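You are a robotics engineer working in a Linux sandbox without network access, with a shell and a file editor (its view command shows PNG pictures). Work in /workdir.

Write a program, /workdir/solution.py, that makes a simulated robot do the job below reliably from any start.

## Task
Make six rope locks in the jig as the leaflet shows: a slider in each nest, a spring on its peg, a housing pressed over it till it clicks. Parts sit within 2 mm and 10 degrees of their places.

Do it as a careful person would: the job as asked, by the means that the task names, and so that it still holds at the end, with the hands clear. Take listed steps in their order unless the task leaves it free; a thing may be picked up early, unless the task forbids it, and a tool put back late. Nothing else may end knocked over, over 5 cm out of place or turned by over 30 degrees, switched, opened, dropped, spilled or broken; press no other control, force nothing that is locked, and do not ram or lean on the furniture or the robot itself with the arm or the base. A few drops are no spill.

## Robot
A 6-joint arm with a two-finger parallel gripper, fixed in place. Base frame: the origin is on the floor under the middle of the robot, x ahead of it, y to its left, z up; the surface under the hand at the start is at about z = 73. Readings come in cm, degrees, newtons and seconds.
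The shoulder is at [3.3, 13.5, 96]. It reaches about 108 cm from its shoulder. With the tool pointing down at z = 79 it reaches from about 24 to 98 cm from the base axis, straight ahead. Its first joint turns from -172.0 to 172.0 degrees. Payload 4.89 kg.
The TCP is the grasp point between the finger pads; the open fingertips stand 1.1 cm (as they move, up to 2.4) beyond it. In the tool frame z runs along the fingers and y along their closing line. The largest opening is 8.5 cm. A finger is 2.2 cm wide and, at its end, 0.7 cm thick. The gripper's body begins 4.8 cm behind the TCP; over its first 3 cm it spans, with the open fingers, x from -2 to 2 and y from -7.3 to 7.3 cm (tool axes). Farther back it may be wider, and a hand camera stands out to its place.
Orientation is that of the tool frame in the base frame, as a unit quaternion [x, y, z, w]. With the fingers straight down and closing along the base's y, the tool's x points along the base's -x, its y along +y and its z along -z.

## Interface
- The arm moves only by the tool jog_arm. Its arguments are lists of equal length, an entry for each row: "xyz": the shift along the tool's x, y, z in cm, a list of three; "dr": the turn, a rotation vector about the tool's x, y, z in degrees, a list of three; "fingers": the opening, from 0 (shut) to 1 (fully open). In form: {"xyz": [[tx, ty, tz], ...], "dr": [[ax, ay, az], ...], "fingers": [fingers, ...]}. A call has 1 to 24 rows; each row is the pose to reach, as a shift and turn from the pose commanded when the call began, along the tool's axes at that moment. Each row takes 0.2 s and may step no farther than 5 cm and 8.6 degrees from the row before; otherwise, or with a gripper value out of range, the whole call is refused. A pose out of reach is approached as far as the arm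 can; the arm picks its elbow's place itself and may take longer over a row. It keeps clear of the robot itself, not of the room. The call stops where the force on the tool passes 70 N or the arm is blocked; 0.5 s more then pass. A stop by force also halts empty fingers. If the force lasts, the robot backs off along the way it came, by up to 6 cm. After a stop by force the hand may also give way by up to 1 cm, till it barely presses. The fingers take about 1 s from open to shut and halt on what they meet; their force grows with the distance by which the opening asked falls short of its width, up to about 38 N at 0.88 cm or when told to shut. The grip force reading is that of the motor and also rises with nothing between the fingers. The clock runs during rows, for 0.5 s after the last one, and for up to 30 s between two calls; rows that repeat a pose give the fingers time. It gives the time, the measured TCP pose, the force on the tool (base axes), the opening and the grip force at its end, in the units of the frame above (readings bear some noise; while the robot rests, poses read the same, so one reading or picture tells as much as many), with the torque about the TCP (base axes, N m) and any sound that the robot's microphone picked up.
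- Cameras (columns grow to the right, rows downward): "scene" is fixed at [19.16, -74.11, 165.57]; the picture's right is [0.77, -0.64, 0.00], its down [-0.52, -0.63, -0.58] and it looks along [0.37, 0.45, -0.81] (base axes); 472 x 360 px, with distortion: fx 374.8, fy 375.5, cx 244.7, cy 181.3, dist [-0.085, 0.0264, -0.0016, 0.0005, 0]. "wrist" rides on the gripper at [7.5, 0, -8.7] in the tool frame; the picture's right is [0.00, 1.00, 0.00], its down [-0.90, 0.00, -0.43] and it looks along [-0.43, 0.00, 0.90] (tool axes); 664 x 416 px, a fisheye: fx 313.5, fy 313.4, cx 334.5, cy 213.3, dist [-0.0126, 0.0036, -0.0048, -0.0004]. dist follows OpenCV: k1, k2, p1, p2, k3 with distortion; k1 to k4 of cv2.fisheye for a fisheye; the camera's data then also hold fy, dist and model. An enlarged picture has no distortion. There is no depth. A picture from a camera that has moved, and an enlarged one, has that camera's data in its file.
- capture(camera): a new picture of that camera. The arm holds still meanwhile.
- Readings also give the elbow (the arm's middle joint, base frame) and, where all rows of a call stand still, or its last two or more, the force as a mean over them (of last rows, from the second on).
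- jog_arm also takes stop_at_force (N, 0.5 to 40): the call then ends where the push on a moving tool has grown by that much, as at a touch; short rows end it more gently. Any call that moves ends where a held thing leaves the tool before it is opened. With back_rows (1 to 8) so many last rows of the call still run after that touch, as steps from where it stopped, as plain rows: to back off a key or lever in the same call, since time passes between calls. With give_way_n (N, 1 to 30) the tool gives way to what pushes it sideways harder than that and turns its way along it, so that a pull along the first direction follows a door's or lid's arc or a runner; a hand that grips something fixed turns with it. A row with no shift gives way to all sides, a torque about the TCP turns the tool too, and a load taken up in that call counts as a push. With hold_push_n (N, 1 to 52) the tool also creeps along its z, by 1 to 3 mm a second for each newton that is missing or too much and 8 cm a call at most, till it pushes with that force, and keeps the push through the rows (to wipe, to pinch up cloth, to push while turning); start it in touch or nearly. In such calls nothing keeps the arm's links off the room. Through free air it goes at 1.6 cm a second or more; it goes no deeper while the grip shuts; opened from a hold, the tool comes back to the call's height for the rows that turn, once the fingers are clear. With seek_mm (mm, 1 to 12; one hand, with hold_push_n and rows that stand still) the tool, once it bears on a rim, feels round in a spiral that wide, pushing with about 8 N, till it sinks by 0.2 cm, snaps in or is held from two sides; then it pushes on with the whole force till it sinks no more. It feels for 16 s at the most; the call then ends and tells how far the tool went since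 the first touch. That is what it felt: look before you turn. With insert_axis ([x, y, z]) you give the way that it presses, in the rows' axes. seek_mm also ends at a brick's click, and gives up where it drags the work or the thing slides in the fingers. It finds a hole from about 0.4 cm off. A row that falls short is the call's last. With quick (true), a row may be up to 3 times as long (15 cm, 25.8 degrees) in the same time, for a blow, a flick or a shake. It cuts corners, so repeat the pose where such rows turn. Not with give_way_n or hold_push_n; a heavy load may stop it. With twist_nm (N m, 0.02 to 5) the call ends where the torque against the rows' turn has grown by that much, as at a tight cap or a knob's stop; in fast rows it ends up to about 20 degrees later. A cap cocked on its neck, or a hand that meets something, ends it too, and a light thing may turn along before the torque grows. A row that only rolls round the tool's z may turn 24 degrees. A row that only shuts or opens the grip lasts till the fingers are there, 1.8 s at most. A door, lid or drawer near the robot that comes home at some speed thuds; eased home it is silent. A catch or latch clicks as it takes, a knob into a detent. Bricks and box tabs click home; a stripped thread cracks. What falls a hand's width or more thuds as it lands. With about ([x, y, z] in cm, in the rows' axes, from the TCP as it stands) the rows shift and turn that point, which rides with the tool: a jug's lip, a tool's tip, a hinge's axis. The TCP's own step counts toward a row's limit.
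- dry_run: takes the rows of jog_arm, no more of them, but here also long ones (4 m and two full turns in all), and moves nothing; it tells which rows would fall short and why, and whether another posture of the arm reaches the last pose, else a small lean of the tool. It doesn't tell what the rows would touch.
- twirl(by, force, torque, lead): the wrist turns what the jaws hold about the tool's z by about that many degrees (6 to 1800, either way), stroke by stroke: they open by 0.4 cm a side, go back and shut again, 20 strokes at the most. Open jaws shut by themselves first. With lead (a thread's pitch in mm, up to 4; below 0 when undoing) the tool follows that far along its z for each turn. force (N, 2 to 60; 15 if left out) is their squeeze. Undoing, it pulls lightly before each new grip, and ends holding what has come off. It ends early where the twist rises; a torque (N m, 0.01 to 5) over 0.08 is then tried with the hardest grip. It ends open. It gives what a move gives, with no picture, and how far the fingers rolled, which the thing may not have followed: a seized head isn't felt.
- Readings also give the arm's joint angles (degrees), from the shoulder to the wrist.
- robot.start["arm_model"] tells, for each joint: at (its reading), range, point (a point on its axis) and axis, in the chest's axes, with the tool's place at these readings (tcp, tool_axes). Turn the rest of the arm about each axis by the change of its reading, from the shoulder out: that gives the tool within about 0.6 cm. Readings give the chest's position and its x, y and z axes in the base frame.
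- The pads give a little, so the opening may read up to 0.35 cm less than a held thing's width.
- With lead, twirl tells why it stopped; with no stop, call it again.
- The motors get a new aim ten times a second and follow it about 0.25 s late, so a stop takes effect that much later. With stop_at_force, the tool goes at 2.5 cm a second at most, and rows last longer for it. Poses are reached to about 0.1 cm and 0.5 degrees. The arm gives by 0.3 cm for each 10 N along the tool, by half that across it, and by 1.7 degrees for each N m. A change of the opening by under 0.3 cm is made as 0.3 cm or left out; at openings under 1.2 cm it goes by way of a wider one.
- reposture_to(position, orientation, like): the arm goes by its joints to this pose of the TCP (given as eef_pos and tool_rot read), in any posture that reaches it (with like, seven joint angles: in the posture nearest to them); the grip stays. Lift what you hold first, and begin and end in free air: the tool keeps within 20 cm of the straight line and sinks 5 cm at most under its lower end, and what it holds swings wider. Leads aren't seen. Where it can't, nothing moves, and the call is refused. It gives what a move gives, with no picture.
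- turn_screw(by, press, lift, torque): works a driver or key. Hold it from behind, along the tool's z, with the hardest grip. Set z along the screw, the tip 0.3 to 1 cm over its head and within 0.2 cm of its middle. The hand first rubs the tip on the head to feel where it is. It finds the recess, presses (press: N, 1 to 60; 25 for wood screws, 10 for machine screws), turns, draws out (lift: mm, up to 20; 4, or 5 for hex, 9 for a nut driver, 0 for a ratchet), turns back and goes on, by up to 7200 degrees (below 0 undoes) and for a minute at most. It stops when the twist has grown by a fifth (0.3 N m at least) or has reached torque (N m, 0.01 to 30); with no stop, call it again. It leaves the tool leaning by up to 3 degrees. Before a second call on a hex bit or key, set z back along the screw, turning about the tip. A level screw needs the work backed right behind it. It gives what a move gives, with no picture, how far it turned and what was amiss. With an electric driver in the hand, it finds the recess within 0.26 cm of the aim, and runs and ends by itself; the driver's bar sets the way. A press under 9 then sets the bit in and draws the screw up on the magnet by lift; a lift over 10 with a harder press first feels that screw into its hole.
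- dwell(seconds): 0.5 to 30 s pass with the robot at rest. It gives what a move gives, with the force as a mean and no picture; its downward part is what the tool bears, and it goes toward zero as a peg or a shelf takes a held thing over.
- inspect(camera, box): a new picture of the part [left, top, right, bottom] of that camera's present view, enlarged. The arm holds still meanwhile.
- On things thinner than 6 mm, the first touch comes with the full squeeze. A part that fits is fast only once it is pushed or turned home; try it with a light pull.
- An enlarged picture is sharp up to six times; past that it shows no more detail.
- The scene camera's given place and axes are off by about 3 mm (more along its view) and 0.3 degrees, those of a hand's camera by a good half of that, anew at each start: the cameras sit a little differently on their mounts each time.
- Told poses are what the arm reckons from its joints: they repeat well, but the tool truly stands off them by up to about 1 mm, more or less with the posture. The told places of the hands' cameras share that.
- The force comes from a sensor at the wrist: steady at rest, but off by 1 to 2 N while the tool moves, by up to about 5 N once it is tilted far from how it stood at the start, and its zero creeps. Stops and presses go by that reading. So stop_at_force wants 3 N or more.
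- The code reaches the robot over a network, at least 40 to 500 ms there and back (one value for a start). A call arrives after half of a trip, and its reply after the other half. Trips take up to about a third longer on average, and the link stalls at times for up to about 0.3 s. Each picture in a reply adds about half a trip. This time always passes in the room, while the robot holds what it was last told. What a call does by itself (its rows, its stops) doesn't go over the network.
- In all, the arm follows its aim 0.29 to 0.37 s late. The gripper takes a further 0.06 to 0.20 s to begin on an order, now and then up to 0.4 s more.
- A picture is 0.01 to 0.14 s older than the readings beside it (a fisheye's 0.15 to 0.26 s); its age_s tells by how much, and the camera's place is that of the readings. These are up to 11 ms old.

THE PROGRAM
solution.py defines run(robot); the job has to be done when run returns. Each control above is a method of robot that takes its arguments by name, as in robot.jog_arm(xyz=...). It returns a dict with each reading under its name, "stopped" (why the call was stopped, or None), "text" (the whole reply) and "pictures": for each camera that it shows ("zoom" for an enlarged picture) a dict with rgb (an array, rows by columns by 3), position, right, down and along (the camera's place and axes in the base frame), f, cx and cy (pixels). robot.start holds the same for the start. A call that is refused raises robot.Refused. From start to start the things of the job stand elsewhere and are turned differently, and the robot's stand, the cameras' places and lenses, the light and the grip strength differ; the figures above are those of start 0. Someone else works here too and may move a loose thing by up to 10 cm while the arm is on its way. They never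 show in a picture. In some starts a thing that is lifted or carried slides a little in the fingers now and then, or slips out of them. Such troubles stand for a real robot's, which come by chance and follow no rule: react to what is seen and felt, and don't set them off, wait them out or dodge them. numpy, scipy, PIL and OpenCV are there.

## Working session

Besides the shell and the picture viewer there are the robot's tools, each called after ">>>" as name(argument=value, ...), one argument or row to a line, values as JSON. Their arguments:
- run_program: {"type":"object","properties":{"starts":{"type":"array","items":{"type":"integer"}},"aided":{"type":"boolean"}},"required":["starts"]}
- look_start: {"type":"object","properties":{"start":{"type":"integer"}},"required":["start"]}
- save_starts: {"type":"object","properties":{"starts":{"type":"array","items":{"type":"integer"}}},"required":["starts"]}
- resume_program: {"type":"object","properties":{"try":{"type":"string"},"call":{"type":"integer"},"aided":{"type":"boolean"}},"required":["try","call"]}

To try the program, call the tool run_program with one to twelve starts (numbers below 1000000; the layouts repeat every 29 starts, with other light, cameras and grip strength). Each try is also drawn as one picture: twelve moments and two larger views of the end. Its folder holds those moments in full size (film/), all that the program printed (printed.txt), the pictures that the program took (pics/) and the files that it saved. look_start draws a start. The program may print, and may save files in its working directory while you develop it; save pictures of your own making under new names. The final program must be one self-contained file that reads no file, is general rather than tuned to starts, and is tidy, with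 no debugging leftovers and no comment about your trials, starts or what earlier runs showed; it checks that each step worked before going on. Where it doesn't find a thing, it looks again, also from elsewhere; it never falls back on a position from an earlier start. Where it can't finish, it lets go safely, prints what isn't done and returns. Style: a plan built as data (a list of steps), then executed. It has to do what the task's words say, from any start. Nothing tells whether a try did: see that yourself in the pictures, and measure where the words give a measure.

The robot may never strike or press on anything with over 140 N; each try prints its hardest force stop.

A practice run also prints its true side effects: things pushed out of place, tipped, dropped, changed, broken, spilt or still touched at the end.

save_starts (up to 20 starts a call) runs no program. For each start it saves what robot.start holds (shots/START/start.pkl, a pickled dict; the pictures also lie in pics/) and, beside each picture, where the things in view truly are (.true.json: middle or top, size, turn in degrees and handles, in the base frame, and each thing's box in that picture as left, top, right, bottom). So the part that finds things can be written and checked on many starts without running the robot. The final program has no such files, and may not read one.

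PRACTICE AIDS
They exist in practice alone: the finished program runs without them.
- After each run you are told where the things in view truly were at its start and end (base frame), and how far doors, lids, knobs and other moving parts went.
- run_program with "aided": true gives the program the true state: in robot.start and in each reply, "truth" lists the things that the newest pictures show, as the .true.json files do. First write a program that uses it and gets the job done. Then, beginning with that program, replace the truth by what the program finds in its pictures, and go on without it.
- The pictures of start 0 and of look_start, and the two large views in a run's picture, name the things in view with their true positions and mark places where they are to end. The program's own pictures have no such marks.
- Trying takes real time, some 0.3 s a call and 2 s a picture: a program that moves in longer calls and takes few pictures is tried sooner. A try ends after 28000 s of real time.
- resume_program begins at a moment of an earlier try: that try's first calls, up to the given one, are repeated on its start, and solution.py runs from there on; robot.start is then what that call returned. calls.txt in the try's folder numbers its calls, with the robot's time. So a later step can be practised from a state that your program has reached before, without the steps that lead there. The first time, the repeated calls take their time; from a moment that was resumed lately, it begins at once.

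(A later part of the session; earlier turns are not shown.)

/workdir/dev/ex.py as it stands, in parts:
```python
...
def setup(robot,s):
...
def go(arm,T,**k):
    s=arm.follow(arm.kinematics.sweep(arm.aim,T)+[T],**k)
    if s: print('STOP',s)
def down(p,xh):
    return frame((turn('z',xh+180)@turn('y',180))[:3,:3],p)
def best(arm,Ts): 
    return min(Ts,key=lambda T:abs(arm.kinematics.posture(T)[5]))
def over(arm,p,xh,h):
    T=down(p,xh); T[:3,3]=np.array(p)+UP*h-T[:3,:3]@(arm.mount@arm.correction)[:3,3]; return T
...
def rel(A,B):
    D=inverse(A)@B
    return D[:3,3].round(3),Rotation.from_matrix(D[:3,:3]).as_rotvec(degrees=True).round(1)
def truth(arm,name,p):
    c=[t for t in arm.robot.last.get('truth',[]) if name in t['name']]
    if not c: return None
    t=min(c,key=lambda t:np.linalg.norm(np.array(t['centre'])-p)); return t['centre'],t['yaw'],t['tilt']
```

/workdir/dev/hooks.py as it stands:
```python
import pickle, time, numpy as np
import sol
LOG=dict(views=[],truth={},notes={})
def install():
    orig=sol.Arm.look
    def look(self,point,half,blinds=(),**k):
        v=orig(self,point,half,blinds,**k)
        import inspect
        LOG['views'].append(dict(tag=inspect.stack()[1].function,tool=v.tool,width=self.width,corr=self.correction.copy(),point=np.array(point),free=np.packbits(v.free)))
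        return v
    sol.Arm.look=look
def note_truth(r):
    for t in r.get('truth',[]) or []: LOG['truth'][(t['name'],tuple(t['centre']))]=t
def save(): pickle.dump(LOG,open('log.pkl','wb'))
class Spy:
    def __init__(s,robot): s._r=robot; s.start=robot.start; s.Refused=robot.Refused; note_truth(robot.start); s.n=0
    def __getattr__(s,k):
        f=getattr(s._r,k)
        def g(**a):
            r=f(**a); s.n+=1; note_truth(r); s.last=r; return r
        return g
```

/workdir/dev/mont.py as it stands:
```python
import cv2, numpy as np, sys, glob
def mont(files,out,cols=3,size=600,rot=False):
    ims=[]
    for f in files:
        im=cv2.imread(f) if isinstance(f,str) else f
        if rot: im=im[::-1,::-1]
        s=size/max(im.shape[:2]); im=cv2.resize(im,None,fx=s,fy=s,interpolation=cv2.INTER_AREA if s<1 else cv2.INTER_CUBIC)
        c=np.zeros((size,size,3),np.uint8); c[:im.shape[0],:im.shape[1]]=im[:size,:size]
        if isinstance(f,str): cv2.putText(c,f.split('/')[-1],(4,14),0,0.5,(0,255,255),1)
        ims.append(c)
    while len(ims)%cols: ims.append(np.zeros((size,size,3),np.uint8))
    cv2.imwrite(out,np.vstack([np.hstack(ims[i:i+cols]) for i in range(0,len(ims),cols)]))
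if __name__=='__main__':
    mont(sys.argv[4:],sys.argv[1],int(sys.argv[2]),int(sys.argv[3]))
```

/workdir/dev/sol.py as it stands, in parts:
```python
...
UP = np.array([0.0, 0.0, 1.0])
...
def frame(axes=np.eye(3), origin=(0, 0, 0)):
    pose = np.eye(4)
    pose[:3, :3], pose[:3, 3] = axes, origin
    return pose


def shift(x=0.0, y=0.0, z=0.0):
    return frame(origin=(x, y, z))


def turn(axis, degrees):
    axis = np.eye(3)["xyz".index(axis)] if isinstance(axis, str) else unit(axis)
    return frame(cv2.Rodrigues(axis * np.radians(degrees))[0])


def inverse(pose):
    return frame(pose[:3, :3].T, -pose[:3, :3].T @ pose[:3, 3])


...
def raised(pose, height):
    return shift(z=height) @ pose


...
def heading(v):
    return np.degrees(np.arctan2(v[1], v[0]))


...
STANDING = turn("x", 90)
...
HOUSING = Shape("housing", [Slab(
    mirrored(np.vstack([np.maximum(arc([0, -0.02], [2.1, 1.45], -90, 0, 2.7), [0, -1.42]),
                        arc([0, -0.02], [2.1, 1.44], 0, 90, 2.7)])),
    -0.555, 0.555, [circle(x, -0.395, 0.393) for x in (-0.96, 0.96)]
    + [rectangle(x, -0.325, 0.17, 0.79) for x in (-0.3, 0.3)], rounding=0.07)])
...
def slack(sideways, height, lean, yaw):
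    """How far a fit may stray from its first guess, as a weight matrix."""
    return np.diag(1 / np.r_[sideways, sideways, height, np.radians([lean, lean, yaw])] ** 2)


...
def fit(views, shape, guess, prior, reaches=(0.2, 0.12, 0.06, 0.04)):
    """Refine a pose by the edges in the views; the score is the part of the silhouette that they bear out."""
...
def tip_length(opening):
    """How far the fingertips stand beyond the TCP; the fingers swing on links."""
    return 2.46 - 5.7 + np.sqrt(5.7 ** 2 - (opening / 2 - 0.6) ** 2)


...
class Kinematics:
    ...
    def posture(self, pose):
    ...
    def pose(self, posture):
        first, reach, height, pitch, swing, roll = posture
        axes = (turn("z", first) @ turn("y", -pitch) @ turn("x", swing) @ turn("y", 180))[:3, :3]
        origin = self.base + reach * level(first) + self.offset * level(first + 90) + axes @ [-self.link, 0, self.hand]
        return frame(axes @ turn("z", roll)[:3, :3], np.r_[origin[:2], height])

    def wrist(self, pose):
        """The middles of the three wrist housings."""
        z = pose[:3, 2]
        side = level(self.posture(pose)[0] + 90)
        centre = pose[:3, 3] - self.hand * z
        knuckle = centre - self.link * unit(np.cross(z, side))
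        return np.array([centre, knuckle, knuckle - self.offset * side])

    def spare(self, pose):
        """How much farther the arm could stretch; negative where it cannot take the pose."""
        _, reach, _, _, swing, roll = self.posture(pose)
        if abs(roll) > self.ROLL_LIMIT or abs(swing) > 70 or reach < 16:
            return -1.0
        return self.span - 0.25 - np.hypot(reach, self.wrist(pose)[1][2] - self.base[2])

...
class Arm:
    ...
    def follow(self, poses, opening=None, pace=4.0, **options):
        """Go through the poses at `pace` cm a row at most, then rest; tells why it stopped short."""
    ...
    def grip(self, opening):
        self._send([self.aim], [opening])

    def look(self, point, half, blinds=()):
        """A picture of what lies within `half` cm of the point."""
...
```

View /tmp/m.png

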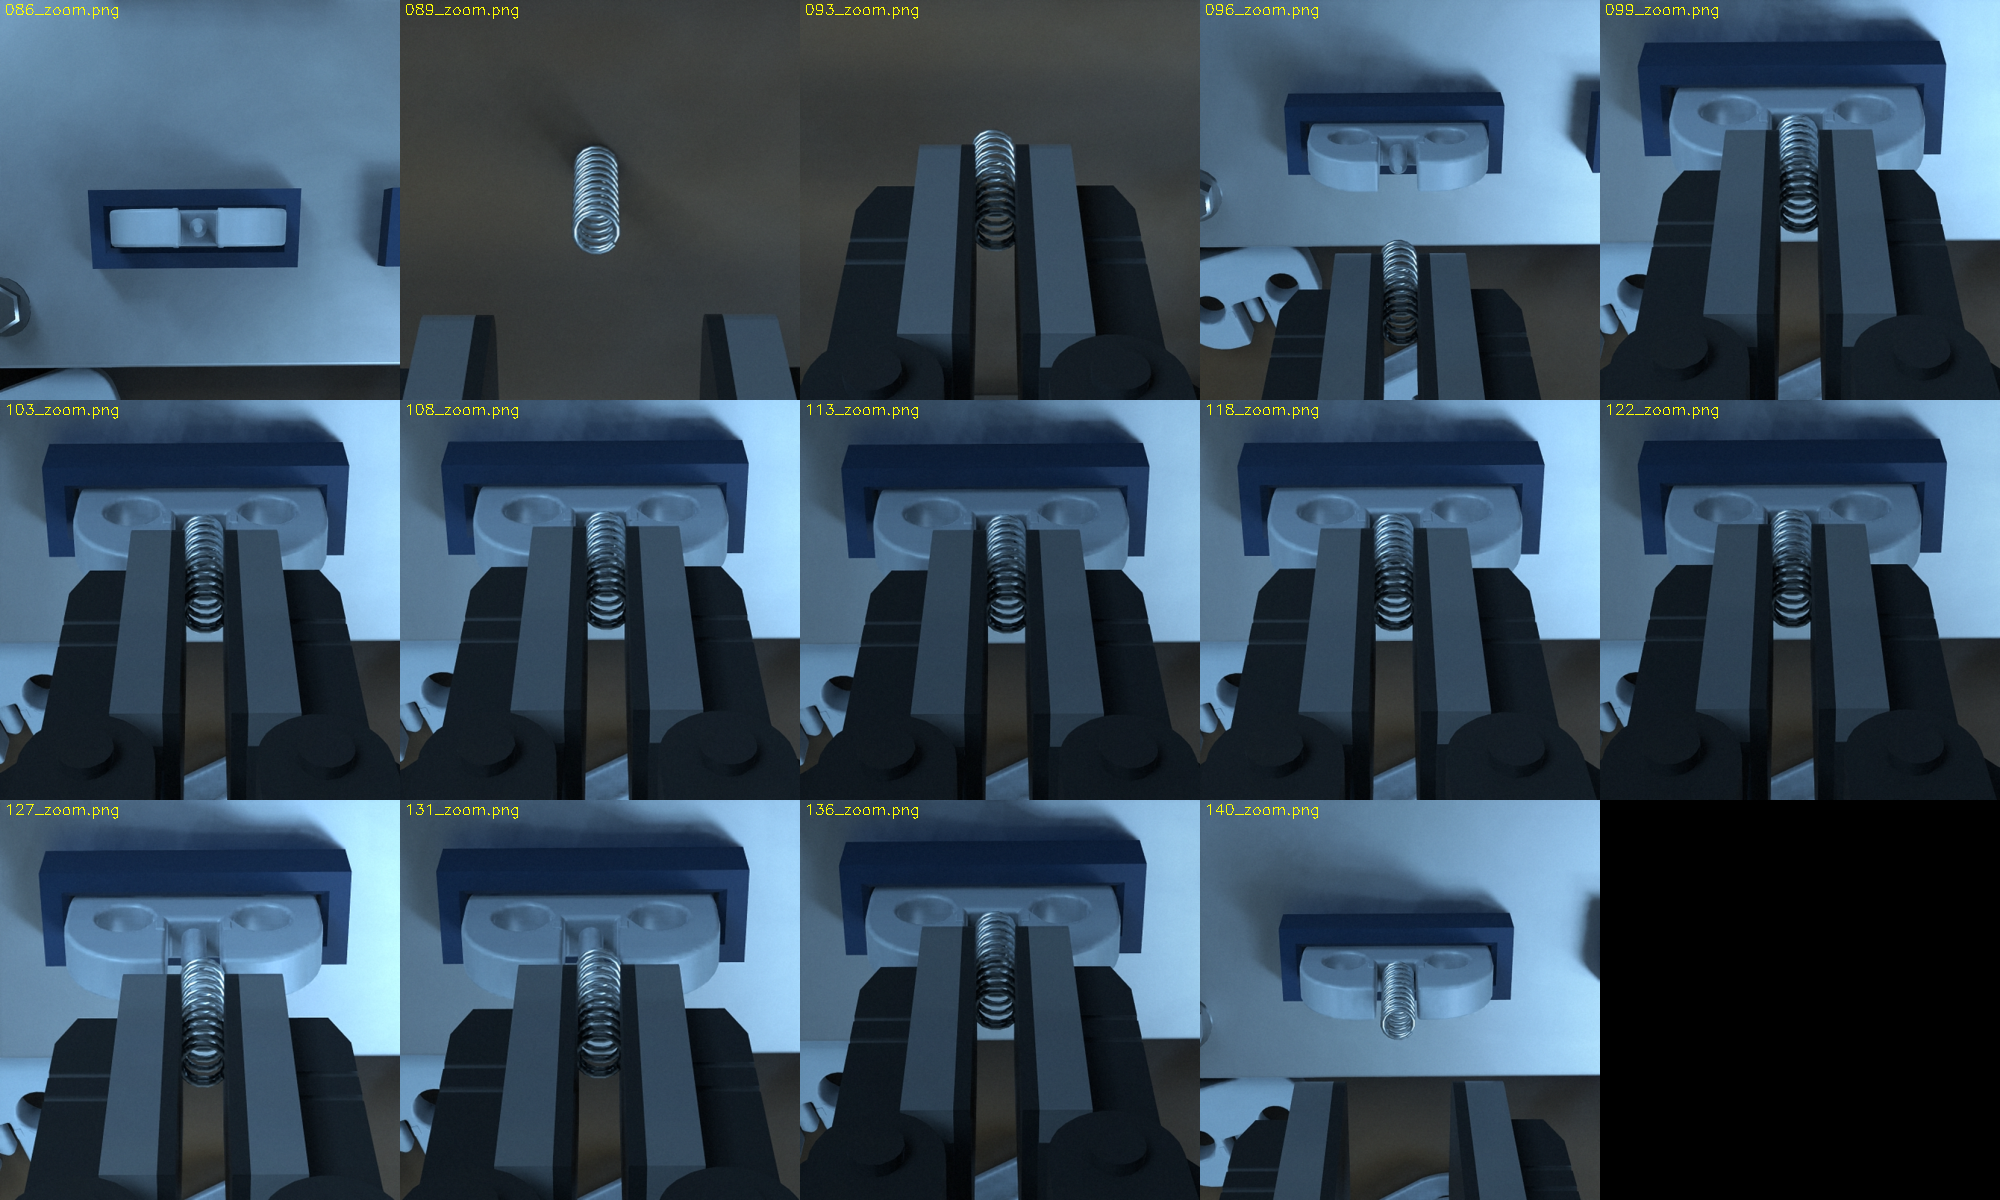

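```bash
cd /workdir; tail -2 runs/012_start0/calls.txt; cat > solution.py <<'EOF'
import sys; sys.path.insert(0,'/workdir/dev')
from ex import *
def run(robot):
    robot,arm,jig=setup(robot,0)
    K=arm.kinematics
    c=np.array([47.275,-26.215,73.58])
    arm.follow([raised(arm.aim,6)],opening=5.5)
    go(arm,over(arm,c,180,20))
    v=arm.look(c,4)
    f=max((fit([v],HOUSING,shift(*c)@turn('z',-141+k),slack(0.3,0.01,0.1,5)) for k in (0,180)),key=lambda f:f.score); P=f.pose
    print(f.score,P[:3,3],heading(P[:3,1]))
    a=np.radians(35); y,n=np.array([0,1.,0]),np.array([0,0,1.])
    z=-y*np.cos(a)-n*np.sin(a); x=n*np.cos(a)-y*np.sin(a)
    A=np.array([0,0.1,-0.555+0.15]); tip=A+1.1*x
    Gp=frame(np.c_[x,np.cross(z,x),z],tip-z*tip_length(4.2))
    G=P@Gp; print('posture',K.posture(G),K.spare(G))
    go(arm,raised(G,8)); arm.follow([raised(G,2.5)])
    v=arm.look(c,4); f=fit([v],HOUSING,P,slack(0.3,0.01,0.1,5)); print('again',f.score,f.share,rel(P,f.pose))
    print(arm.follow([G],pace=0.5,stop_at_force=6)); print('at',rel(G,arm.pose),arm.force)
    arm.grip(0); print('grip',arm.width,arm.reply['grip_force'],arm.force,rel(G,arm.pose))
    H=inverse(arm.pose)@P; H[1,3]=0
    arm.follow([raised(G,8)])
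    v=arm.look((arm.pose@H)[:3,3],3.5); f=fit([v],HOUSING,arm.pose@H,slack(0.3,0.3,5,5)); print('inhand',f.score,f.share,rel(arm.pose@H,f.pose),arm.width)
    S=shift(47,-29,73.03+1.42)@turn('z',-90)@STANDING
    T=max([S@inverse(H),S@turn('y',180)@inverse(H)],key=lambda T:-abs(K.posture(T)[5])); print('posture',K.posture(T),K.spare(T))
    S=T@H
    go(arm,raised(T,8)); arm.follow([raised(T,0.6)])
    v=arm.look((arm.pose@H)[:3,3],3.5); f=fit([v],HOUSING,arm.pose@H,slack(0.3,0.3,5,5)); print('inhand',f.score,f.share,rel(arm.pose@H,f.pose),arm.width)
    s=arm.follow([raised(T,-0.2)],pace=0.1,stop_at_force=3); print('down',s,rel(T,arm.pose),arm.force)
    arm.grip(5.2)
    arm.follow([arm.aim@shift(0,0,-3),raised(arm.aim@shift(0,0,-3),6)])
    go(arm,over(arm,S[:3,3],90,18),opening=2.4)
    v=arm.look(S[:3,3],4); f=fit([v],HOUSING,S,slack(0.5,0.02,0.5,5),(0.4,0.2,0.1,0.05)); print('stood',f.score,rel(S,f.pose),truth(arm,'housing',S[:3,3])); P=f.pose
    G=down(P[:3,3]+UP*(1.42-1.3+tip_length(1.1)),heading(P[:3,0])); G=best(arm,[G,G@turn('z',180)])
    go(arm,raised(G,4))
    v=arm.look(P[:3,3],4); f=fit([v],HOUSING,P,slack(0.5,0.02,0.5,5)); print('again',f.score,rel(P,f.pose))
    arm.follow([G],pace=1.0); arm.grip(0); print('grip',arm.width,arm.reply['grip_force'],arm.force,rel(G,arm.pose))
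    H=inverse(arm.pose)@P; H[1,3]=0
    arm.follow([raised(G,7)])
    v=arm.look((arm.pose@H)[:3,3],3.5); f=fit([v],HOUSING,arm.pose@H,slack(0.3,0.3,5,5)); print('inhand',f.score,f.share,rel(arm.pose@H,f.pose),arm.width)
    N=jig@shift(6.4,2.8,1+1.3)@STANDING
    Z=raised(N,0.45)
    T=best(arm,[Z@inverse(H),Z@turn('y',180)@inverse(H)])
    go(arm,raised(T,7)); arm.follow([raised(T,4)])
    v=arm.look(N[:3,3]+UP*2,4.5)
    arm.follow([raised(T,3.6)])
    s=arm.follow([raised(T,1.0)],pace=0.15,stop_at_force=4); print('down',s,rel(T,arm.pose),arm.force)
    v=arm.look(N[:3,3]+UP*2,4)
    for k in range(16):
        s=arm.follow([raised(arm.aim,-0.15)],stop_at_force=40); print(k,s,round(arm.aim[2,3]-T[2,3],2),rel(T,arm.pose)[0],arm.force,[l for l in arm.reply['text'].split('\n') if 'click' in l.lower() or 'sound' in l.lower() or 'hear' in l.lower()])
        if arm.force[2]>45 or 'click' in arm.reply['text']: break
    print(arm.reply['text'][:300])
    v=arm.look(N[:3,3]+UP*2,4)
    arm.follow([raised(arm.pose,0.1)]); arm.grip(2.2); arm.follow([raised(T,5)])
    v=arm.look(N[:3,3]+UP,4);  f=fit([v],HOUSING,Z,slack(0.1,0.5,1,1),(0.4,0.2,0.1,0.05)); print('end',f.score,rel(Z,f.pose),truth(arm,'housing',N[:3,3]))
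    go(arm,raised(best(arm,[T@turn('z',90),T@turn('z',-90)]),4),opening=8); v=arm.look(N[:3,3]+UP,4)
    hooks.save()
EOF
```

```text
112 172.3 s jog_arm
113 172.4 s inspect
```

>>> resume_program(
  try="012_start0",
  call=113,
  aided=true,
)

```text
start 0: the program ran to its end; ended at 253 s after 53 calls; force stops 0; side effects: none; picture: runs/013_start0/film.png
truly, at the start (base frame, cm): rope lock slider middle [65.4, -39.1, 73.3], turned -71.0 degrees; rope lock spring middle [43.0, -34.1, 74.0], turned 56.0 degrees; rope lock slider middle [67.9, -48.6, 74.3], turned -104.0 degrees; rope lock slider middle [55.3, -25.9, 75.3], turned -32.0 degrees; rope lock slider middle [54.4, -32.7, 75.3], turned 2.0 degrees; rope lock slider middle [60.6, -16.9, 75.3], turned -102.0 degrees; rope lock spring middle [70.0, -42.9, 74.0], turned 85.0 degrees; rope lock slider middle [59.8, -45.4, 75.5], turned 61.0 degrees; rope lock spring middle [67.8, -57.6, 74.0], turned -40.0 degrees; rope lock housing middle [58.5, -9.7, 74.8], turned 71.0 degrees; rope lock housing middle [47.1, -13.6, 73.6], turned 71.0 degrees; rope lock housing middle [40.6, -17.8, 73.6], turned -11.0 degrees; rope lock housing middle [68.7, -34.9, 73.6], turned 121.0 degrees; rope lock housing middle [59.7, 9.0, 73.6], turned 39.0 degrees; rope lock housing middle [47.3, -26.2, 73.6], turned -141.0 degrees; housing rack middle [61.3, -5.9, 73.9], turned -89.0 degrees
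truly, at the end (base frame, cm): rope lock slider middle [65.4, -39.1, 73.3], turned -71.0 degrees; rope lock spring middle [60.8, -35.5, 76.4], turned 56.0 degrees; rope lock slider middle [67.9, -48.6, 74.3], turned -104.0 degrees; rope lock spring middle [43.2, -59.1, 74.0], turned 7.0 degrees; rope lock slider middle [55.3, -25.9, 75.3], turned -32.0 degrees; rope lock spring middle [60.3, -71.0, 74.0], turned -112.0 degrees; rope lock slider middle [60.8, -35.5, 75.3], turned -90.0 degrees; rope lock spring middle [49.2, -60.4, 74.0], turned -168.0 degrees; rope lock slider middle [60.6, -16.9, 75.3], turned -102.0 degrees; rope lock spring middle [70.0, -42.9, 74.0], turned 85.0 degrees; rope lock slider middle [59.8, -45.4, 75.5], turned 61.0 degrees; rope lock spring middle [67.8, -57.6, 74.0], turned -40.0 degrees; rope lock housing middle [58.5, -9.7, 74.8], turned 71.0 degrees; rope lock housing middle [47.1, -13.6, 73.6], turned 71.0 degrees; rope lock housing middle [40.6, -17.8, 73.6], turned -11.0 degrees; rope lock housing middle [68.7, -34.9, 73.6], turned 121.0 degrees
0.9533633233419593 [ 47.26 -26.23  73.58] 129.10842750749154
posture [ -46.29   20.65   75.37   54.91   -3.77 -177.35] -1.0
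again 0.9262929749735764 0.9346733668341709 (array([-0.03,  0.01,  0.  ]), array([ 0. ,  0. , -0.1]))
None
at (array([ 2.73, -0.36, -1.87]), array([-0.5, -0.2,  1.1])) [ 1.9 -0.4  3.3]
grip 0.0 20.5 [ 1.8 -0.1  3.4] (array([ 2.7 , -0.36, -1.89]), array([-0.5, -0.2,  1.1]))
inhand 0.0 0.0 (array([0., 0., 0.]), array([0., 0., 0.])) 0.0
posture [-74.54  24.12  75.77  10.1   33.89 -70.48] 57.22768384968404
inhand 0.0 0.0 (array([0., 0., 0.]), array([0., 0., 0.])) 0.0
down None (array([ 0.14, -0.01,  0.1 ]), array([0.1, 0. , 0.1])) [0.8 0.2 2.1]
stood 0.02826665282029701 (array([0.2 , 0.  , 0.02]), array([ 0. ,  0.8, -0. ])) ([39.3, -21.9, 73.6], -150.0, 90)
again 0.03297586881717903 (array([ 0.01, -0.  ,  0.07]), array([ 0. ,  0.2, -0. ]))
grip 0.0 31.0 [-0.5  0.1  1. ] (array([ 0.01,  0.02, -0.  ]), array([-0. ,  0.2,  0.2]))
inhand 0.04357994519598748 0.32142857142857145 (array([-0.02, -0.01,  0.08]), array([0.2, 0.6, 0. ])) 0.0
down stopped in row 18: the force on the tool changed by as much as was asked; the commanded pose now lies on the row's line, as far along as the tool got (array([ 0.01,  0.04, -1.52]), array([ 0.1,  0.2, -0.1])) [-0.5  0.5  1.8]
0 None 1.41 [ 0.01  0.04 -1.52] [-0.5  0.4  3.4] []
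1 None 1.26 [-0.01  0.05 -1.51] [-1.   1.1  8. ] []
2 None 1.11 [-0.01  0.03 -1.51] [-0.4  0.2  9.8] []
3 None 0.96 [-0.04  0.08 -1.51] [-1.8  1.9 14.5] []
4 None 0.81 [-0.03  0.07 -1.5 ] [-0.8  1.1 16.8] []
5 None 0.66 [-0.04  0.07 -1.5 ] [-1.4  1.6 20.8] []
6 None 0.51 [-0.04  0.08 -1.48] [-1.8  2.  23.1] []
7 None 0.36 [-0.06  0.09 -1.48] [-2.5  2.9 27.4] []
8 None 0.21 [-0.07  0.11 -1.47] [-3.2  3.4 29.7] []
9 None 0.06 [-0.07  0.1  -1.47] [-2.9  3.8 33.6] []
10 None -0.09 [-0.1   0.15 -1.46] [-3.5  3.5 36.5] []
11 None -0.24 [-0.09  0.13 -1.45] [-3.5  4.3 40.1] []
12 None -0.39 [-0.07  0.13 -1.45] [-3.8  4.2 42.2] []
13 None -0.54 [-0.09  0.14 -1.45] [-3.9  5.  46.7] []
t: 244.6
eef_pos: [60.95, -35.5, 79.82]
tool_rot: [0.706, 0.708, 0.003, 0.006]
contact_force: [-3.9, 5.0, 46.7]
torque: [0.08, 0.09, 0.0]
grip_width: 0.0
grip_force: 27.9
joint angles: [-44.8, 36.0, 0.0, 96.6, 133.1, 89.7, 45.1]
elbow: [24.2, -17.1, 130.41]
joints allow a turn about the tool's z of:
end 0.3086140282549722 (array([-0.07, -1.79, -0.11]), array([-0.1,  1.7, -0.2])) ([68.7, -34.9, 73.6], 121.0, 90)
```

```bash
cd /workdir; ls runs/013_start0/ runs/013_start0/film; sed -n 114,126p runs/013_start0/calls.txt
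```

```text
runs/013_start0/:
calls.txt
film
film.png
log.pkl
pics
printed.txt
solution.py

runs/013_start0/film:
00_98s.png
01_113s.png
02_120s.png
03_134s.png
04_146s.png
05_163s.png
06_172s.png
07_194s.png
08_204s.png
09_227s.png
10_240s.png
11_253s.png
114 173.9 s jog_arm
115 175.9 s jog_arm
116 176.0 s inspect
117 179.6 s jog_arm
118 182.8 s jog_arm
119 184.0 s jog_arm
120 184.1 s inspect
121 186.0 s jog_arm
122 187.8 s jog_arm
123 189.0 s jog_arm
124 189.1 s inspect
125 193.6 s jog_arm
126 197.8 s jog_arm
```

View /workdir/runs/013_start0/film.png

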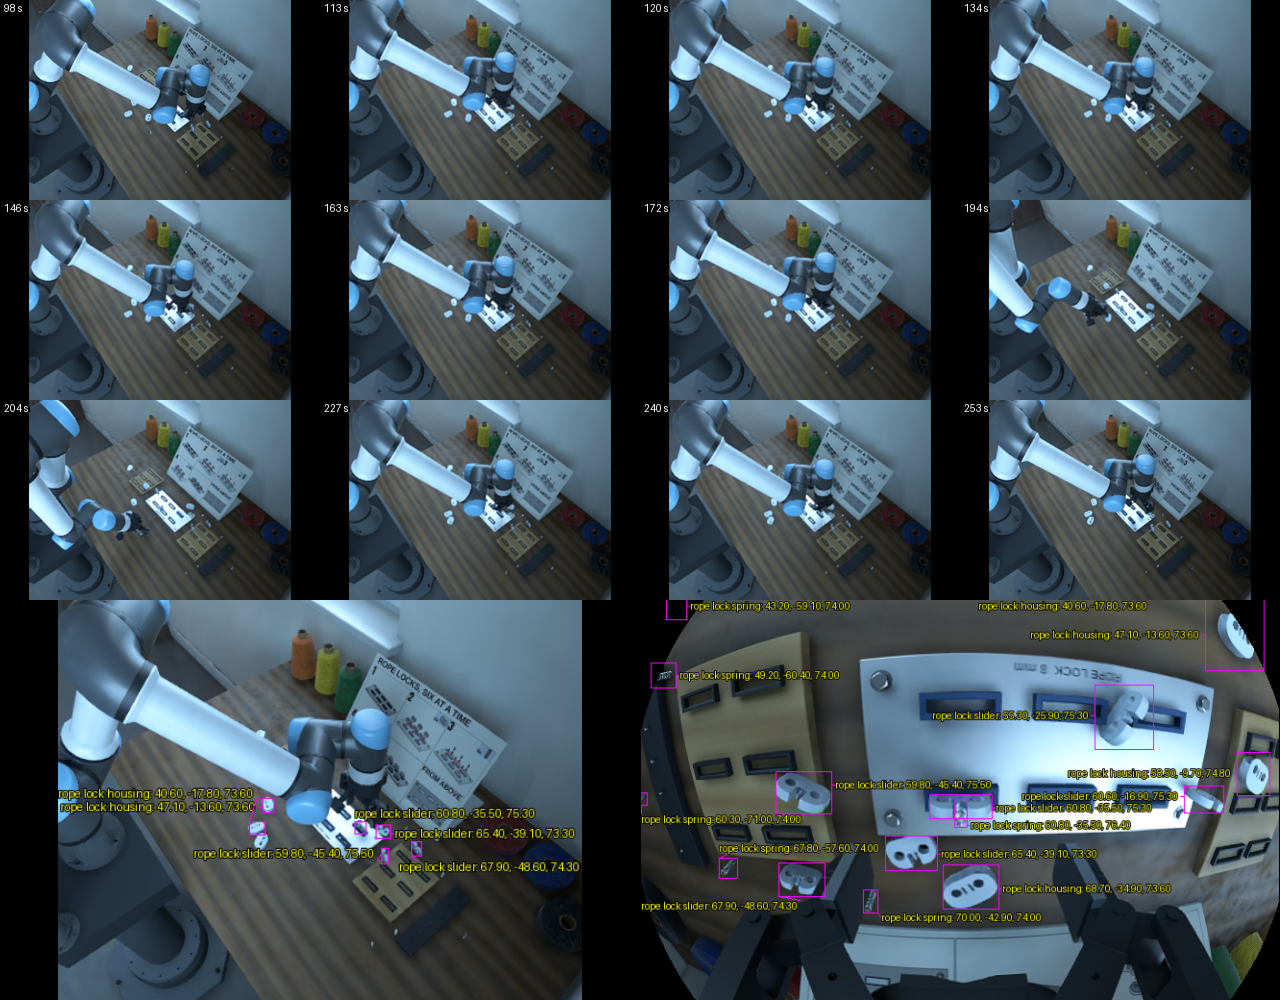

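```bash
cd /workdir; cat > solution.py <<'EOF'
import sys; sys.path.insert(0,'/workdir/dev')
from ex import *
def dry(arm,poses):
    steps=[inverse(arm.aim)@p for p in poses]
    return arm.robot.dry_run(xyz=[s[:3,3].tolist() for s in steps],dr=[Rotation.from_matrix(s[:3,:3]).as_rotvec(degrees=True).tolist() for s in steps],fingers=[1.0]*len(steps))
def run(robot):
    robot,arm,jig=setup(robot,0)
    K=arm.kinematics
    print(K.base,K.offset,K.span,K.hand,K.link)
    first=True
    for fj in (-46,0,46):
      for pitch in (55,35,0):
        out=[]
        for reach in (32,28,24,20,16):
            T=K.pose([fj,reach,75.4,pitch,0,0]); t0=time.time()
            r=dry(arm,[raised(T,12),T]); 
            if first: print(r,time.time()-t0); first=False
            out.append(r['text'].replace('\n',' ')[:150])
        print(fj,pitch,K.wrist(T)[1][2].round(1))
        for o in out: print('    ',o[:110])
EOF
```

```text
(no output)
```

>>> run_program(
  starts=[0],
)

```text
start 0: the program ran to its end; ended at 6 s after 45 calls; force stops 0; side effects: none; picture: runs/014_start0/film.png
truly, at the start (base frame, cm): rope lock slider middle [65.4, -39.1, 73.3], turned -71.0 degrees; rope lock spring middle [43.0, -34.1, 74.0], turned 56.0 degrees; rope lock slider middle [67.9, -48.6, 74.3], turned -104.0 degrees; rope lock slider middle [55.3, -25.9, 75.3], turned -32.0 degrees; rope lock slider middle [54.4, -32.7, 75.3], turned 2.0 degrees; rope lock slider middle [60.6, -16.9, 75.3], turned -102.0 degrees; rope lock spring middle [70.0, -42.9, 74.0], turned 85.0 degrees; rope lock slider middle [59.8, -45.4, 75.5], turned 61.0 degrees; rope lock spring middle [67.8, -57.6, 74.0], turned -40.0 degrees; rope lock housing middle [58.5, -9.7, 74.8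], turned 71.0 degrees; rope lock housing middle [47.1, -13.6, 73.6], turned 71.0 degrees; rope lock housing middle [40.6, -17.8, 73.6], turned -11.0 degrees; rope lock housing middle [68.7, -34.9, 73.6], turned 121.0 degrees; rope lock housing middle [59.7, 9.0, 73.6], turned 39.0 degrees; rope lock housing middle [47.3, -26.2, 73.6], turned -141.0 degrees; housing rack middle [61.3, -5.9, 73.9], turned -89.0 degrees
truly, at the end (base frame, cm): rope lock slider middle [65.4, -39.1, 73.3], turned -71.0 degrees; rope lock spring middle [43.0, -34.1, 74.0], turned 56.0 degrees; rope lock slider middle [67.9, -48.6, 74.3], turned -104.0 degrees; rope lock slider middle [55.3, -25.9, 75.3], turned -32.0 degrees; rope lock slider middle [54.4, -32.7, 75.3], turned 2.0 degrees; rope lock slider middle [60.6, -16.9, 75.3], turned -102.0 degrees; rope lock spring middle [70.0, -42.9, 74.0], turned 85.0 degrees; rope lock slider middle [59.8, -45.4, 75.5], turned 61.0 degrees; rope lock spring middle [67.8, -57.6, 74.0], turned -40.0 degrees; rope lock housing middle [58.5, -9.7, 74.8], turned 71.0 degrees; rope lock housing middle [47.1, -13.6, 73.6], turned 71.0 degrees; rope lock housing middle [40.6, -17.8, 73.6], turned -11.0 degrees; rope lock housing middle [68.7, -34.9, 73.6], turned 121.0 degrees; rope lock housing middle [59.7, 9.0, 73.6], turned 39.0 degrees; rope lock housing middle [47.3, -26.2, 73.6], turned -141.0 degrees; housing rack middle [61.3, -5.9, 73.9], turned -89.0 degrees
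[ 5.99  0.   96.02] 13.404206 81.70036292167956 24.211771999999993 10.003353
{'stopped': None, 'text': 'every row is in reach', 'every row is in reach': '', 'pictures': {}} 0.12939763069152832
-46 55 81.1
     every row is in reach
     every row is in reach
     every row is in reach
     would fall short: row 2 (row 2: the arm would meet the robot's body; short by 4.2 cm and 0.0 degrees; no clear
     would fall short: row 2 (row 2: the arm would meet the robot's body; short by 5.6 cm and 0.0 degrees; no clear
-46 35 89.5
     every row is in reach
     every row is in reach
     every row is in reach
     every row is in reach
     every row is in reach
-46 0 99.6
     every row is in reach
     every row is in reach
     every row is in reach
     every row is in reach
     every row is in reach
0 55 81.1
     every row is in reach
     every row is in reach
     every row is in reach
     every row is in reach
     would fall short: row 2 (row 2: the arm would meet the robot's body; short by 6.4 cm and 0.0 degrees; no clear
0 35 89.5
     every row is in reach
     every row is in reach
     every row is in reach
     every row is in reach
     every row is in reach
0 0 99.6
     every row is in reach
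     every row is in reach
     every row is in reach
     every row is in reach
     every row is in reach
46 55 81.1
     every row is in reach
     every row is in reach
     every row is in reach
     would fall short: row 2 (row 2: the arm would meet the robot's body; short by 4.7 cm and 0.0 degrees; no clear
     would fall short: row 2 (row 2: the arm would meet the robot's body; short by 6.9 cm and 0.0 degrees; no clear
46 35 89.5
     every row is in reach
     every row is in reach
     every row is in reach
     every row is in reach
     every row is in reach
46 0 99.6
     every row is in reach
     every row is in reach
     every row is in reach
     every row is in reach
     would fall short: row 1 (row 1: the arm would meet the robot's body; short by 5.3 cm and 7.0 degrees; another
```

```bash
cd /workdir; head -c 2500 runs/014_start0/printed.txt
```

```text
[ 5.99  0.   96.02] 13.404206 81.70036292167956 24.211771999999993 10.003353
{'stopped': None, 'text': 'every row is in reach', 'every row is in reach': '', 'pictures': {}} 0.12939763069152832
-46 55 81.1
     every row is in reach
     every row is in reach
     every row is in reach
     would fall short: row 2 (row 2: the arm would meet the robot's body; short by 4.2 cm and 0.0 degrees; no clear
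     would fall short: row 2 (row 2: the arm would meet the robot's body; short by 5.6 cm and 0.0 degrees; no clear
-46 35 89.5
     every row is in reach
     every row is in reach
     every row is in reach
     every row is in reach
     every row is in reach
-46 0 99.6
     every row is in reach
     every row is in reach
     every row is in reach
     every row is in reach
     every row is in reach
0 55 81.1
     every row is in reach
     every row is in reach
     every row is in reach
     every row is in reach
     would fall short: row 2 (row 2: the arm would meet the robot's body; short by 6.4 cm and 0.0 degrees; no clear
0 35 89.5
     every row is in reach
     every row is in reach
     every row is in reach
     every row is in reach
     every row is in reach
0 0 99.6
     every row is in reach
     every row is in reach
     every row is in reach
     every row is in reach
     every row is in reach
46 55 81.1
     every row is in reach
     every row is in reach
     every row is in reach
     would fall short: row 2 (row 2: the arm would meet the robot's body; short by 4.7 cm and 0.0 degrees; no clear
     would fall short: row 2 (row 2: the arm would meet the robot's body; short by 6.9 cm and 0.0 degrees; no clear
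46 35 89.5
     every row is in reach
     every row is in reach
     every row is in reach
     every row is in reach
     every row is in reach
46 0 99.6
     every row is in reach
     every row is in reach
     every row is in reach
     every row is in reach
     would fall short: row 1 (row 1: the arm would meet the robot's body; short by 5.3 cm and 7.0 degrees; another 
```

```bash
cd /workdir; python3 - <<'EOF'
s=open('runs/013_start0/solution.py').read()
s=s.replace("c=np.array([47.275,-26.215,73.58])","c=np.array([59.7,9.0,73.58])").replace("-141+k","39+k")
s=s.replace("G=P@Gp; print('posture',K.posture(G),K.spare(G))","G=P@Gp; print('posture',K.posture(G),K.spare(G))\n    if K.spare(G)<0: return")
s=s.replace("S=shift(47,-29,73.03+1.42)@turn('z',-90)","S=shift(56,12,73.03+1.42)@turn('z',-90)")
s=s.replace("    H=inverse(arm.pose)@P; H[1,3]=0\n","    H=inverse(arm.pose)@P; H[1,3]=0\n    if arm.width<0.5: return\n")
open('solution.py','w').write(s)
EOF
```

```text
(no output)
```

>>> resume_program(
  try="012_start0",
  call=113,
  aided=true,
)

```text
start 0: the program ran to its end; ended at 254 s after 53 calls; force stops 0; side effects: none; picture: runs/015_start0/film.png
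truly, at the start (base frame, cm): rope lock slider middle [65.4, -39.1, 73.3], turned -71.0 degrees; rope lock spring middle [43.0, -34.1, 74.0], turned 56.0 degrees; rope lock slider middle [67.9, -48.6, 74.3], turned -104.0 degrees; rope lock slider middle [55.3, -25.9, 75.3], turned -32.0 degrees; rope lock slider middle [54.4, -32.7, 75.3], turned 2.0 degrees; rope lock slider middle [60.6, -16.9, 75.3], turned -102.0 degrees; rope lock spring middle [70.0, -42.9, 74.0], turned 85.0 degrees; rope lock slider middle [59.8, -45.4, 75.5], turned 61.0 degrees; rope lock spring middle [67.8, -57.6, 74.0], turned -40.0 degrees; rope lock housing middle [58.5, -9.7, 74.8], turned 71.0 degrees; rope lock housing middle [47.1, -13.6, 73.6], turned 71.0 degrees; rope lock housing middle [40.6, -17.8, 73.6], turned -11.0 degrees; rope lock housing middle [68.7, -34.9, 73.6], turned 121.0 degrees; rope lock housing middle [59.7, 9.0, 73.6], turned 39.0 degrees; rope lock housing middle [47.3, -26.2, 73.6], turned -141.0 degrees; housing rack middle [61.3, -5.9, 73.9], turned -89.0 degrees
truly, at the end (base frame, cm): rope lock slider middle [65.4, -39.1, 73.3], turned -71.0 degrees; rope lock spring middle [60.8, -35.5, 76.4], turned 64.0 degrees; rope lock slider middle [67.9, -48.6, 74.3], turned -104.0 degrees; rope lock spring middle [43.2, -59.1, 74.0], turned 7.0 degrees; rope lock slider middle [55.3, -25.9, 75.3], turned -32.0 degrees; rope lock spring middle [60.3, -71.0, 74.0], turned -112.0 degrees; rope lock slider middle [60.8, -35.5, 75.3], turned -90.0 degrees; rope lock spring middle [49.2, -60.4, 74.0], turned -168.0 degrees; rope lock slider middle [60.6, -16.9, 75.3], turned -102.0 degrees; rope lock spring middle [70.0, -42.9, 74.0], turned 85.0 degrees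; rope lock slider middle [59.8, -45.4, 75.5], turned 61.0 degrees; rope lock spring middle [67.8, -57.6, 74.0], turned -40.0 degrees; rope lock housing middle [58.5, -9.7, 74.8], turned 71.0 degrees; rope lock housing middle [47.1, -13.6, 73.6], turned 71.0 degrees; rope lock housing middle [40.6, -17.8, 73.6], turned -11.0 degrees; rope lock housing middle [68.7, -34.9, 73.6], turned 121.0 degrees
94949495 (array([-0.04,  0.03,  0.  ]), array([ 0.,  0., -0.]))
None
at (array([-0.  ,  0.05, -0.05]), array([-0. ,  0.1, -0. ])) [-2.9 -0.8 -1.1]
grip 4.18 36.3 [-2.9 -0.4 -0.3] (array([ 0.01,  0.05, -0.06]), array([-0. ,  0.1, -0. ]))
inhand 0.9063384630085422 0.7948717948717948 (array([-0.01,  0.  ,  0.06]), array([-0.3,  0.2, -0.2])) 4.18
posture [-2.38 25.59 75.81 34.85  1.38 -1.96] 55.150066573938815
inhand 0.9215218271653342 0.7959183673469388 (array([-0.01,  0.06,  0.08]), array([-1.5, -0.2, -0.2])) 4.18
down stopped in row 9: the force on the tool changed by as much as was asked; the commanded pose now lies on the row's line, as far along as the tool got (array([-0.02, -0.04,  0.04]), array([ 0. , -0.1,  0. ])) [1.3 0.1 3. ]
stood 0.9553428422145537 (array([ 0.01,  0.01, -0.05]), array([-0. ,  0.1,  0. ])) ([58.5, -9.7, 74.8], 71.0, 90)
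again 0.9531306402708786 (array([-0.  ,  0.  , -0.02]), array([ 0. , -0. , -0.1]))
grip 1.12 37.4 [-0.4  0.1  1.2] (array([ 0.04, -0.04, -0.02]), array([-0.2, -0. ,  0.1]))
inhand 0.9309600312485147 0.4107142857142857 (array([-0.06,  0.13, -0.02]), array([-0.1, -0. , -5.4])) 1.12
down None (array([-0.01,  0.04, -0.99]), array([ 0.2, -0. ,  0. ])) [-0.7  0.1  1. ]
0 None 0.86 [-0.03  0.02 -0.89] [-0.6  0.1  1.4] []
1 None 0.71 [ 0.    0.01 -0.7 ] [-0.8  0.1  0.6] []
2 None 0.58 [ 0.    0.01 -0.66] [-0.5  0.1  2.6] []
3 None 0.43 [-0.03  0.07 -0.62] [-0.6  0.6  5.3] []
4 None 0.28 [-0.06  0.09 -0.6 ] [-1.5  1.   9.8] []
5 None 0.13 [-0.06  0.11 -0.59] [-3.6  0.  12.1] []
6 None -0.02 [-0.07  0.09 -0.58] [-1.7  1.2 13.5] []
7 None -0.17 [-0.03  0.03 -0.51] [-4.   0.9 16.5] ['heard: snap']
8 None -0.32 [-0.05  0.04 -0.51] [-5.   1.6 18.8] []
9 None -0.47 [-0.05  0.06 -0.5 ] [-5.5  2.1 23.5] []
10 None -0.62 [-0.06  0.07 -0.49] [-6.   2.8 25.7] []
11 None -0.77 [-0.07  0.07 -0.48] [-6.9  3.5 30.1] []
12 None -0.92 [-0.06  0.06 -0.48] [-6.2  2.3 32. ] []
13 None -1.07 [-0.06  0.06 -0.48] [-6.1  2.8 33.8] []
14 None -1.22 [-0.07  0.08 -0.46] [-7.   3.6 38.3] []
15 None -1.37 [-0.1   0.08 -0.43] [-7.8  4.5 40.5] []
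t: 244.8
eef_pos: [60.89, -35.48, 78.82]
tool_rot: [0.708, 0.707, 0.0, 0.004]
contact_force: [-7.8, 4.5, 40.5]
torque: [0.06, 0.25, -0.01]
grip_width: 1.15
grip_force: 37.6
joint angles: [-44.7, 37.0, 0.0, 96.7, 134.1, 90.0, 45.4]
elbow: [24.72, -17.49, 130.01]
joints allow a turn about the tool's z
end 0.9478113602550517 (array([-0.15,  0.82,  0.  ]), array([-0.1,  0. , -0. ])) ([68.7, -34.9, 73.6], 121.0, 90)
```

```bash
cd /workdir; head -4 runs/015_start0/printed.txt; python3 dev/mont.py /tmp/m.png 4 450 $(ls runs/015_start0/pics/*_zoom.png | tail -12)
```

```text
0.9514916942885495 [59.7   9.01 73.58] -50.64405393999715
posture [-17.7   59.77  75.37 -50.16  26.46  20.39] 21.673307023155864
again 0.9455184885126685 0.9494949494949495 (array([-0.04,  0.03,  0.  ]), array([ 0.,  0., -0.]))
None
```

View /tmp/m.png

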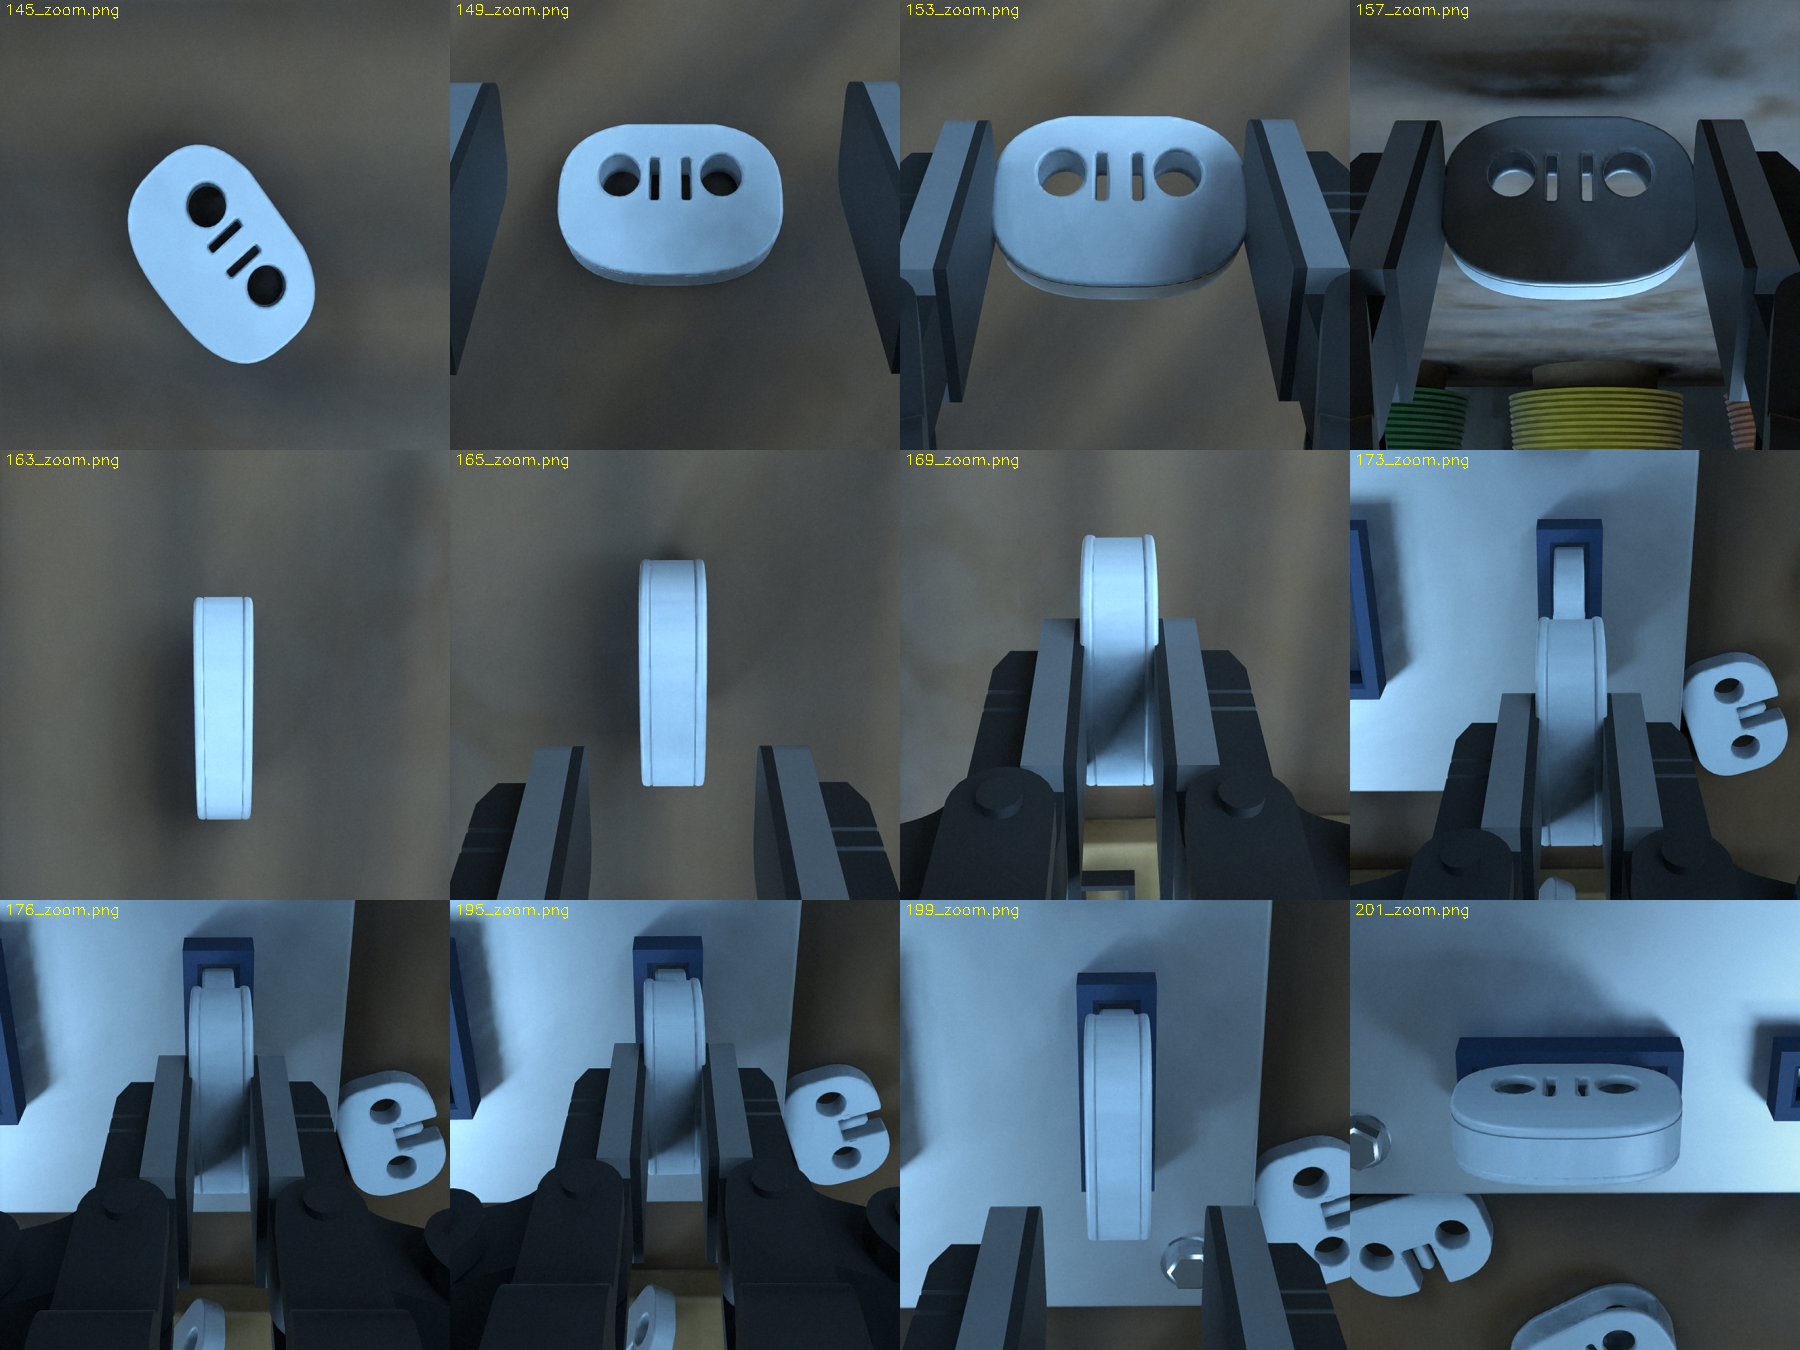

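```bash
cd /workdir; sed -n 134,146p runs/015_start0/calls.txt; cat > solution.py <<'EOF'
import sys; sys.path.insert(0,'/workdir/dev')
from ex import *
def run(robot):
    robot,arm,jig=setup(robot,0)
    arm.opening=0
    arm.follow([raised(arm.aim,0.2)])
    T=raised(arm.pose,-4.2); print(T[:3,3])
    for dx,dy in ((0,0),(0,0.06),(0,0.12),(0,0.18),(0,0),(0,-0.06),(0,-0.12),(0,-0.18),(0,0),(0.15,0),(0.3,0),(0.45,0),(-0.3,0)):
        T2=T@shift(dx,dy)
        arm.follow([raised(T2,3.6)])
        s=arm.follow([raised(T2,0.85)],pace=0.15,stop_at_force=4)
        print(dx,dy,'end',rel(T,arm.pose)[0],arm.force,bool(s),end=' ')
        if s:
            s=arm.follow([raised(T2,0.85)],pace=0.15,stop_at_force=10)
            print('| 10N',rel(T,arm.pose)[0],arm.force,bool(s),end='')
        print()
        arm.follow([raised(arm.aim,2.5)])
    v=arm.look(T[:3,3],4)
    hooks.save()
EOF
```

```text
134 210.4 s jog_arm
135 212.0 s jog_arm
136 213.4 s jog_arm
137 213.5 s inspect
138 218.0 s jog_arm
139 219.2 s jog_arm
140 219.3 s inspect
141 220.7 s jog_arm
142 225.2 s jog_arm
143 225.4 s inspect
144 226.7 s jog_arm
145 227.8 s jog_arm
146 229.1 s jog_arm
```

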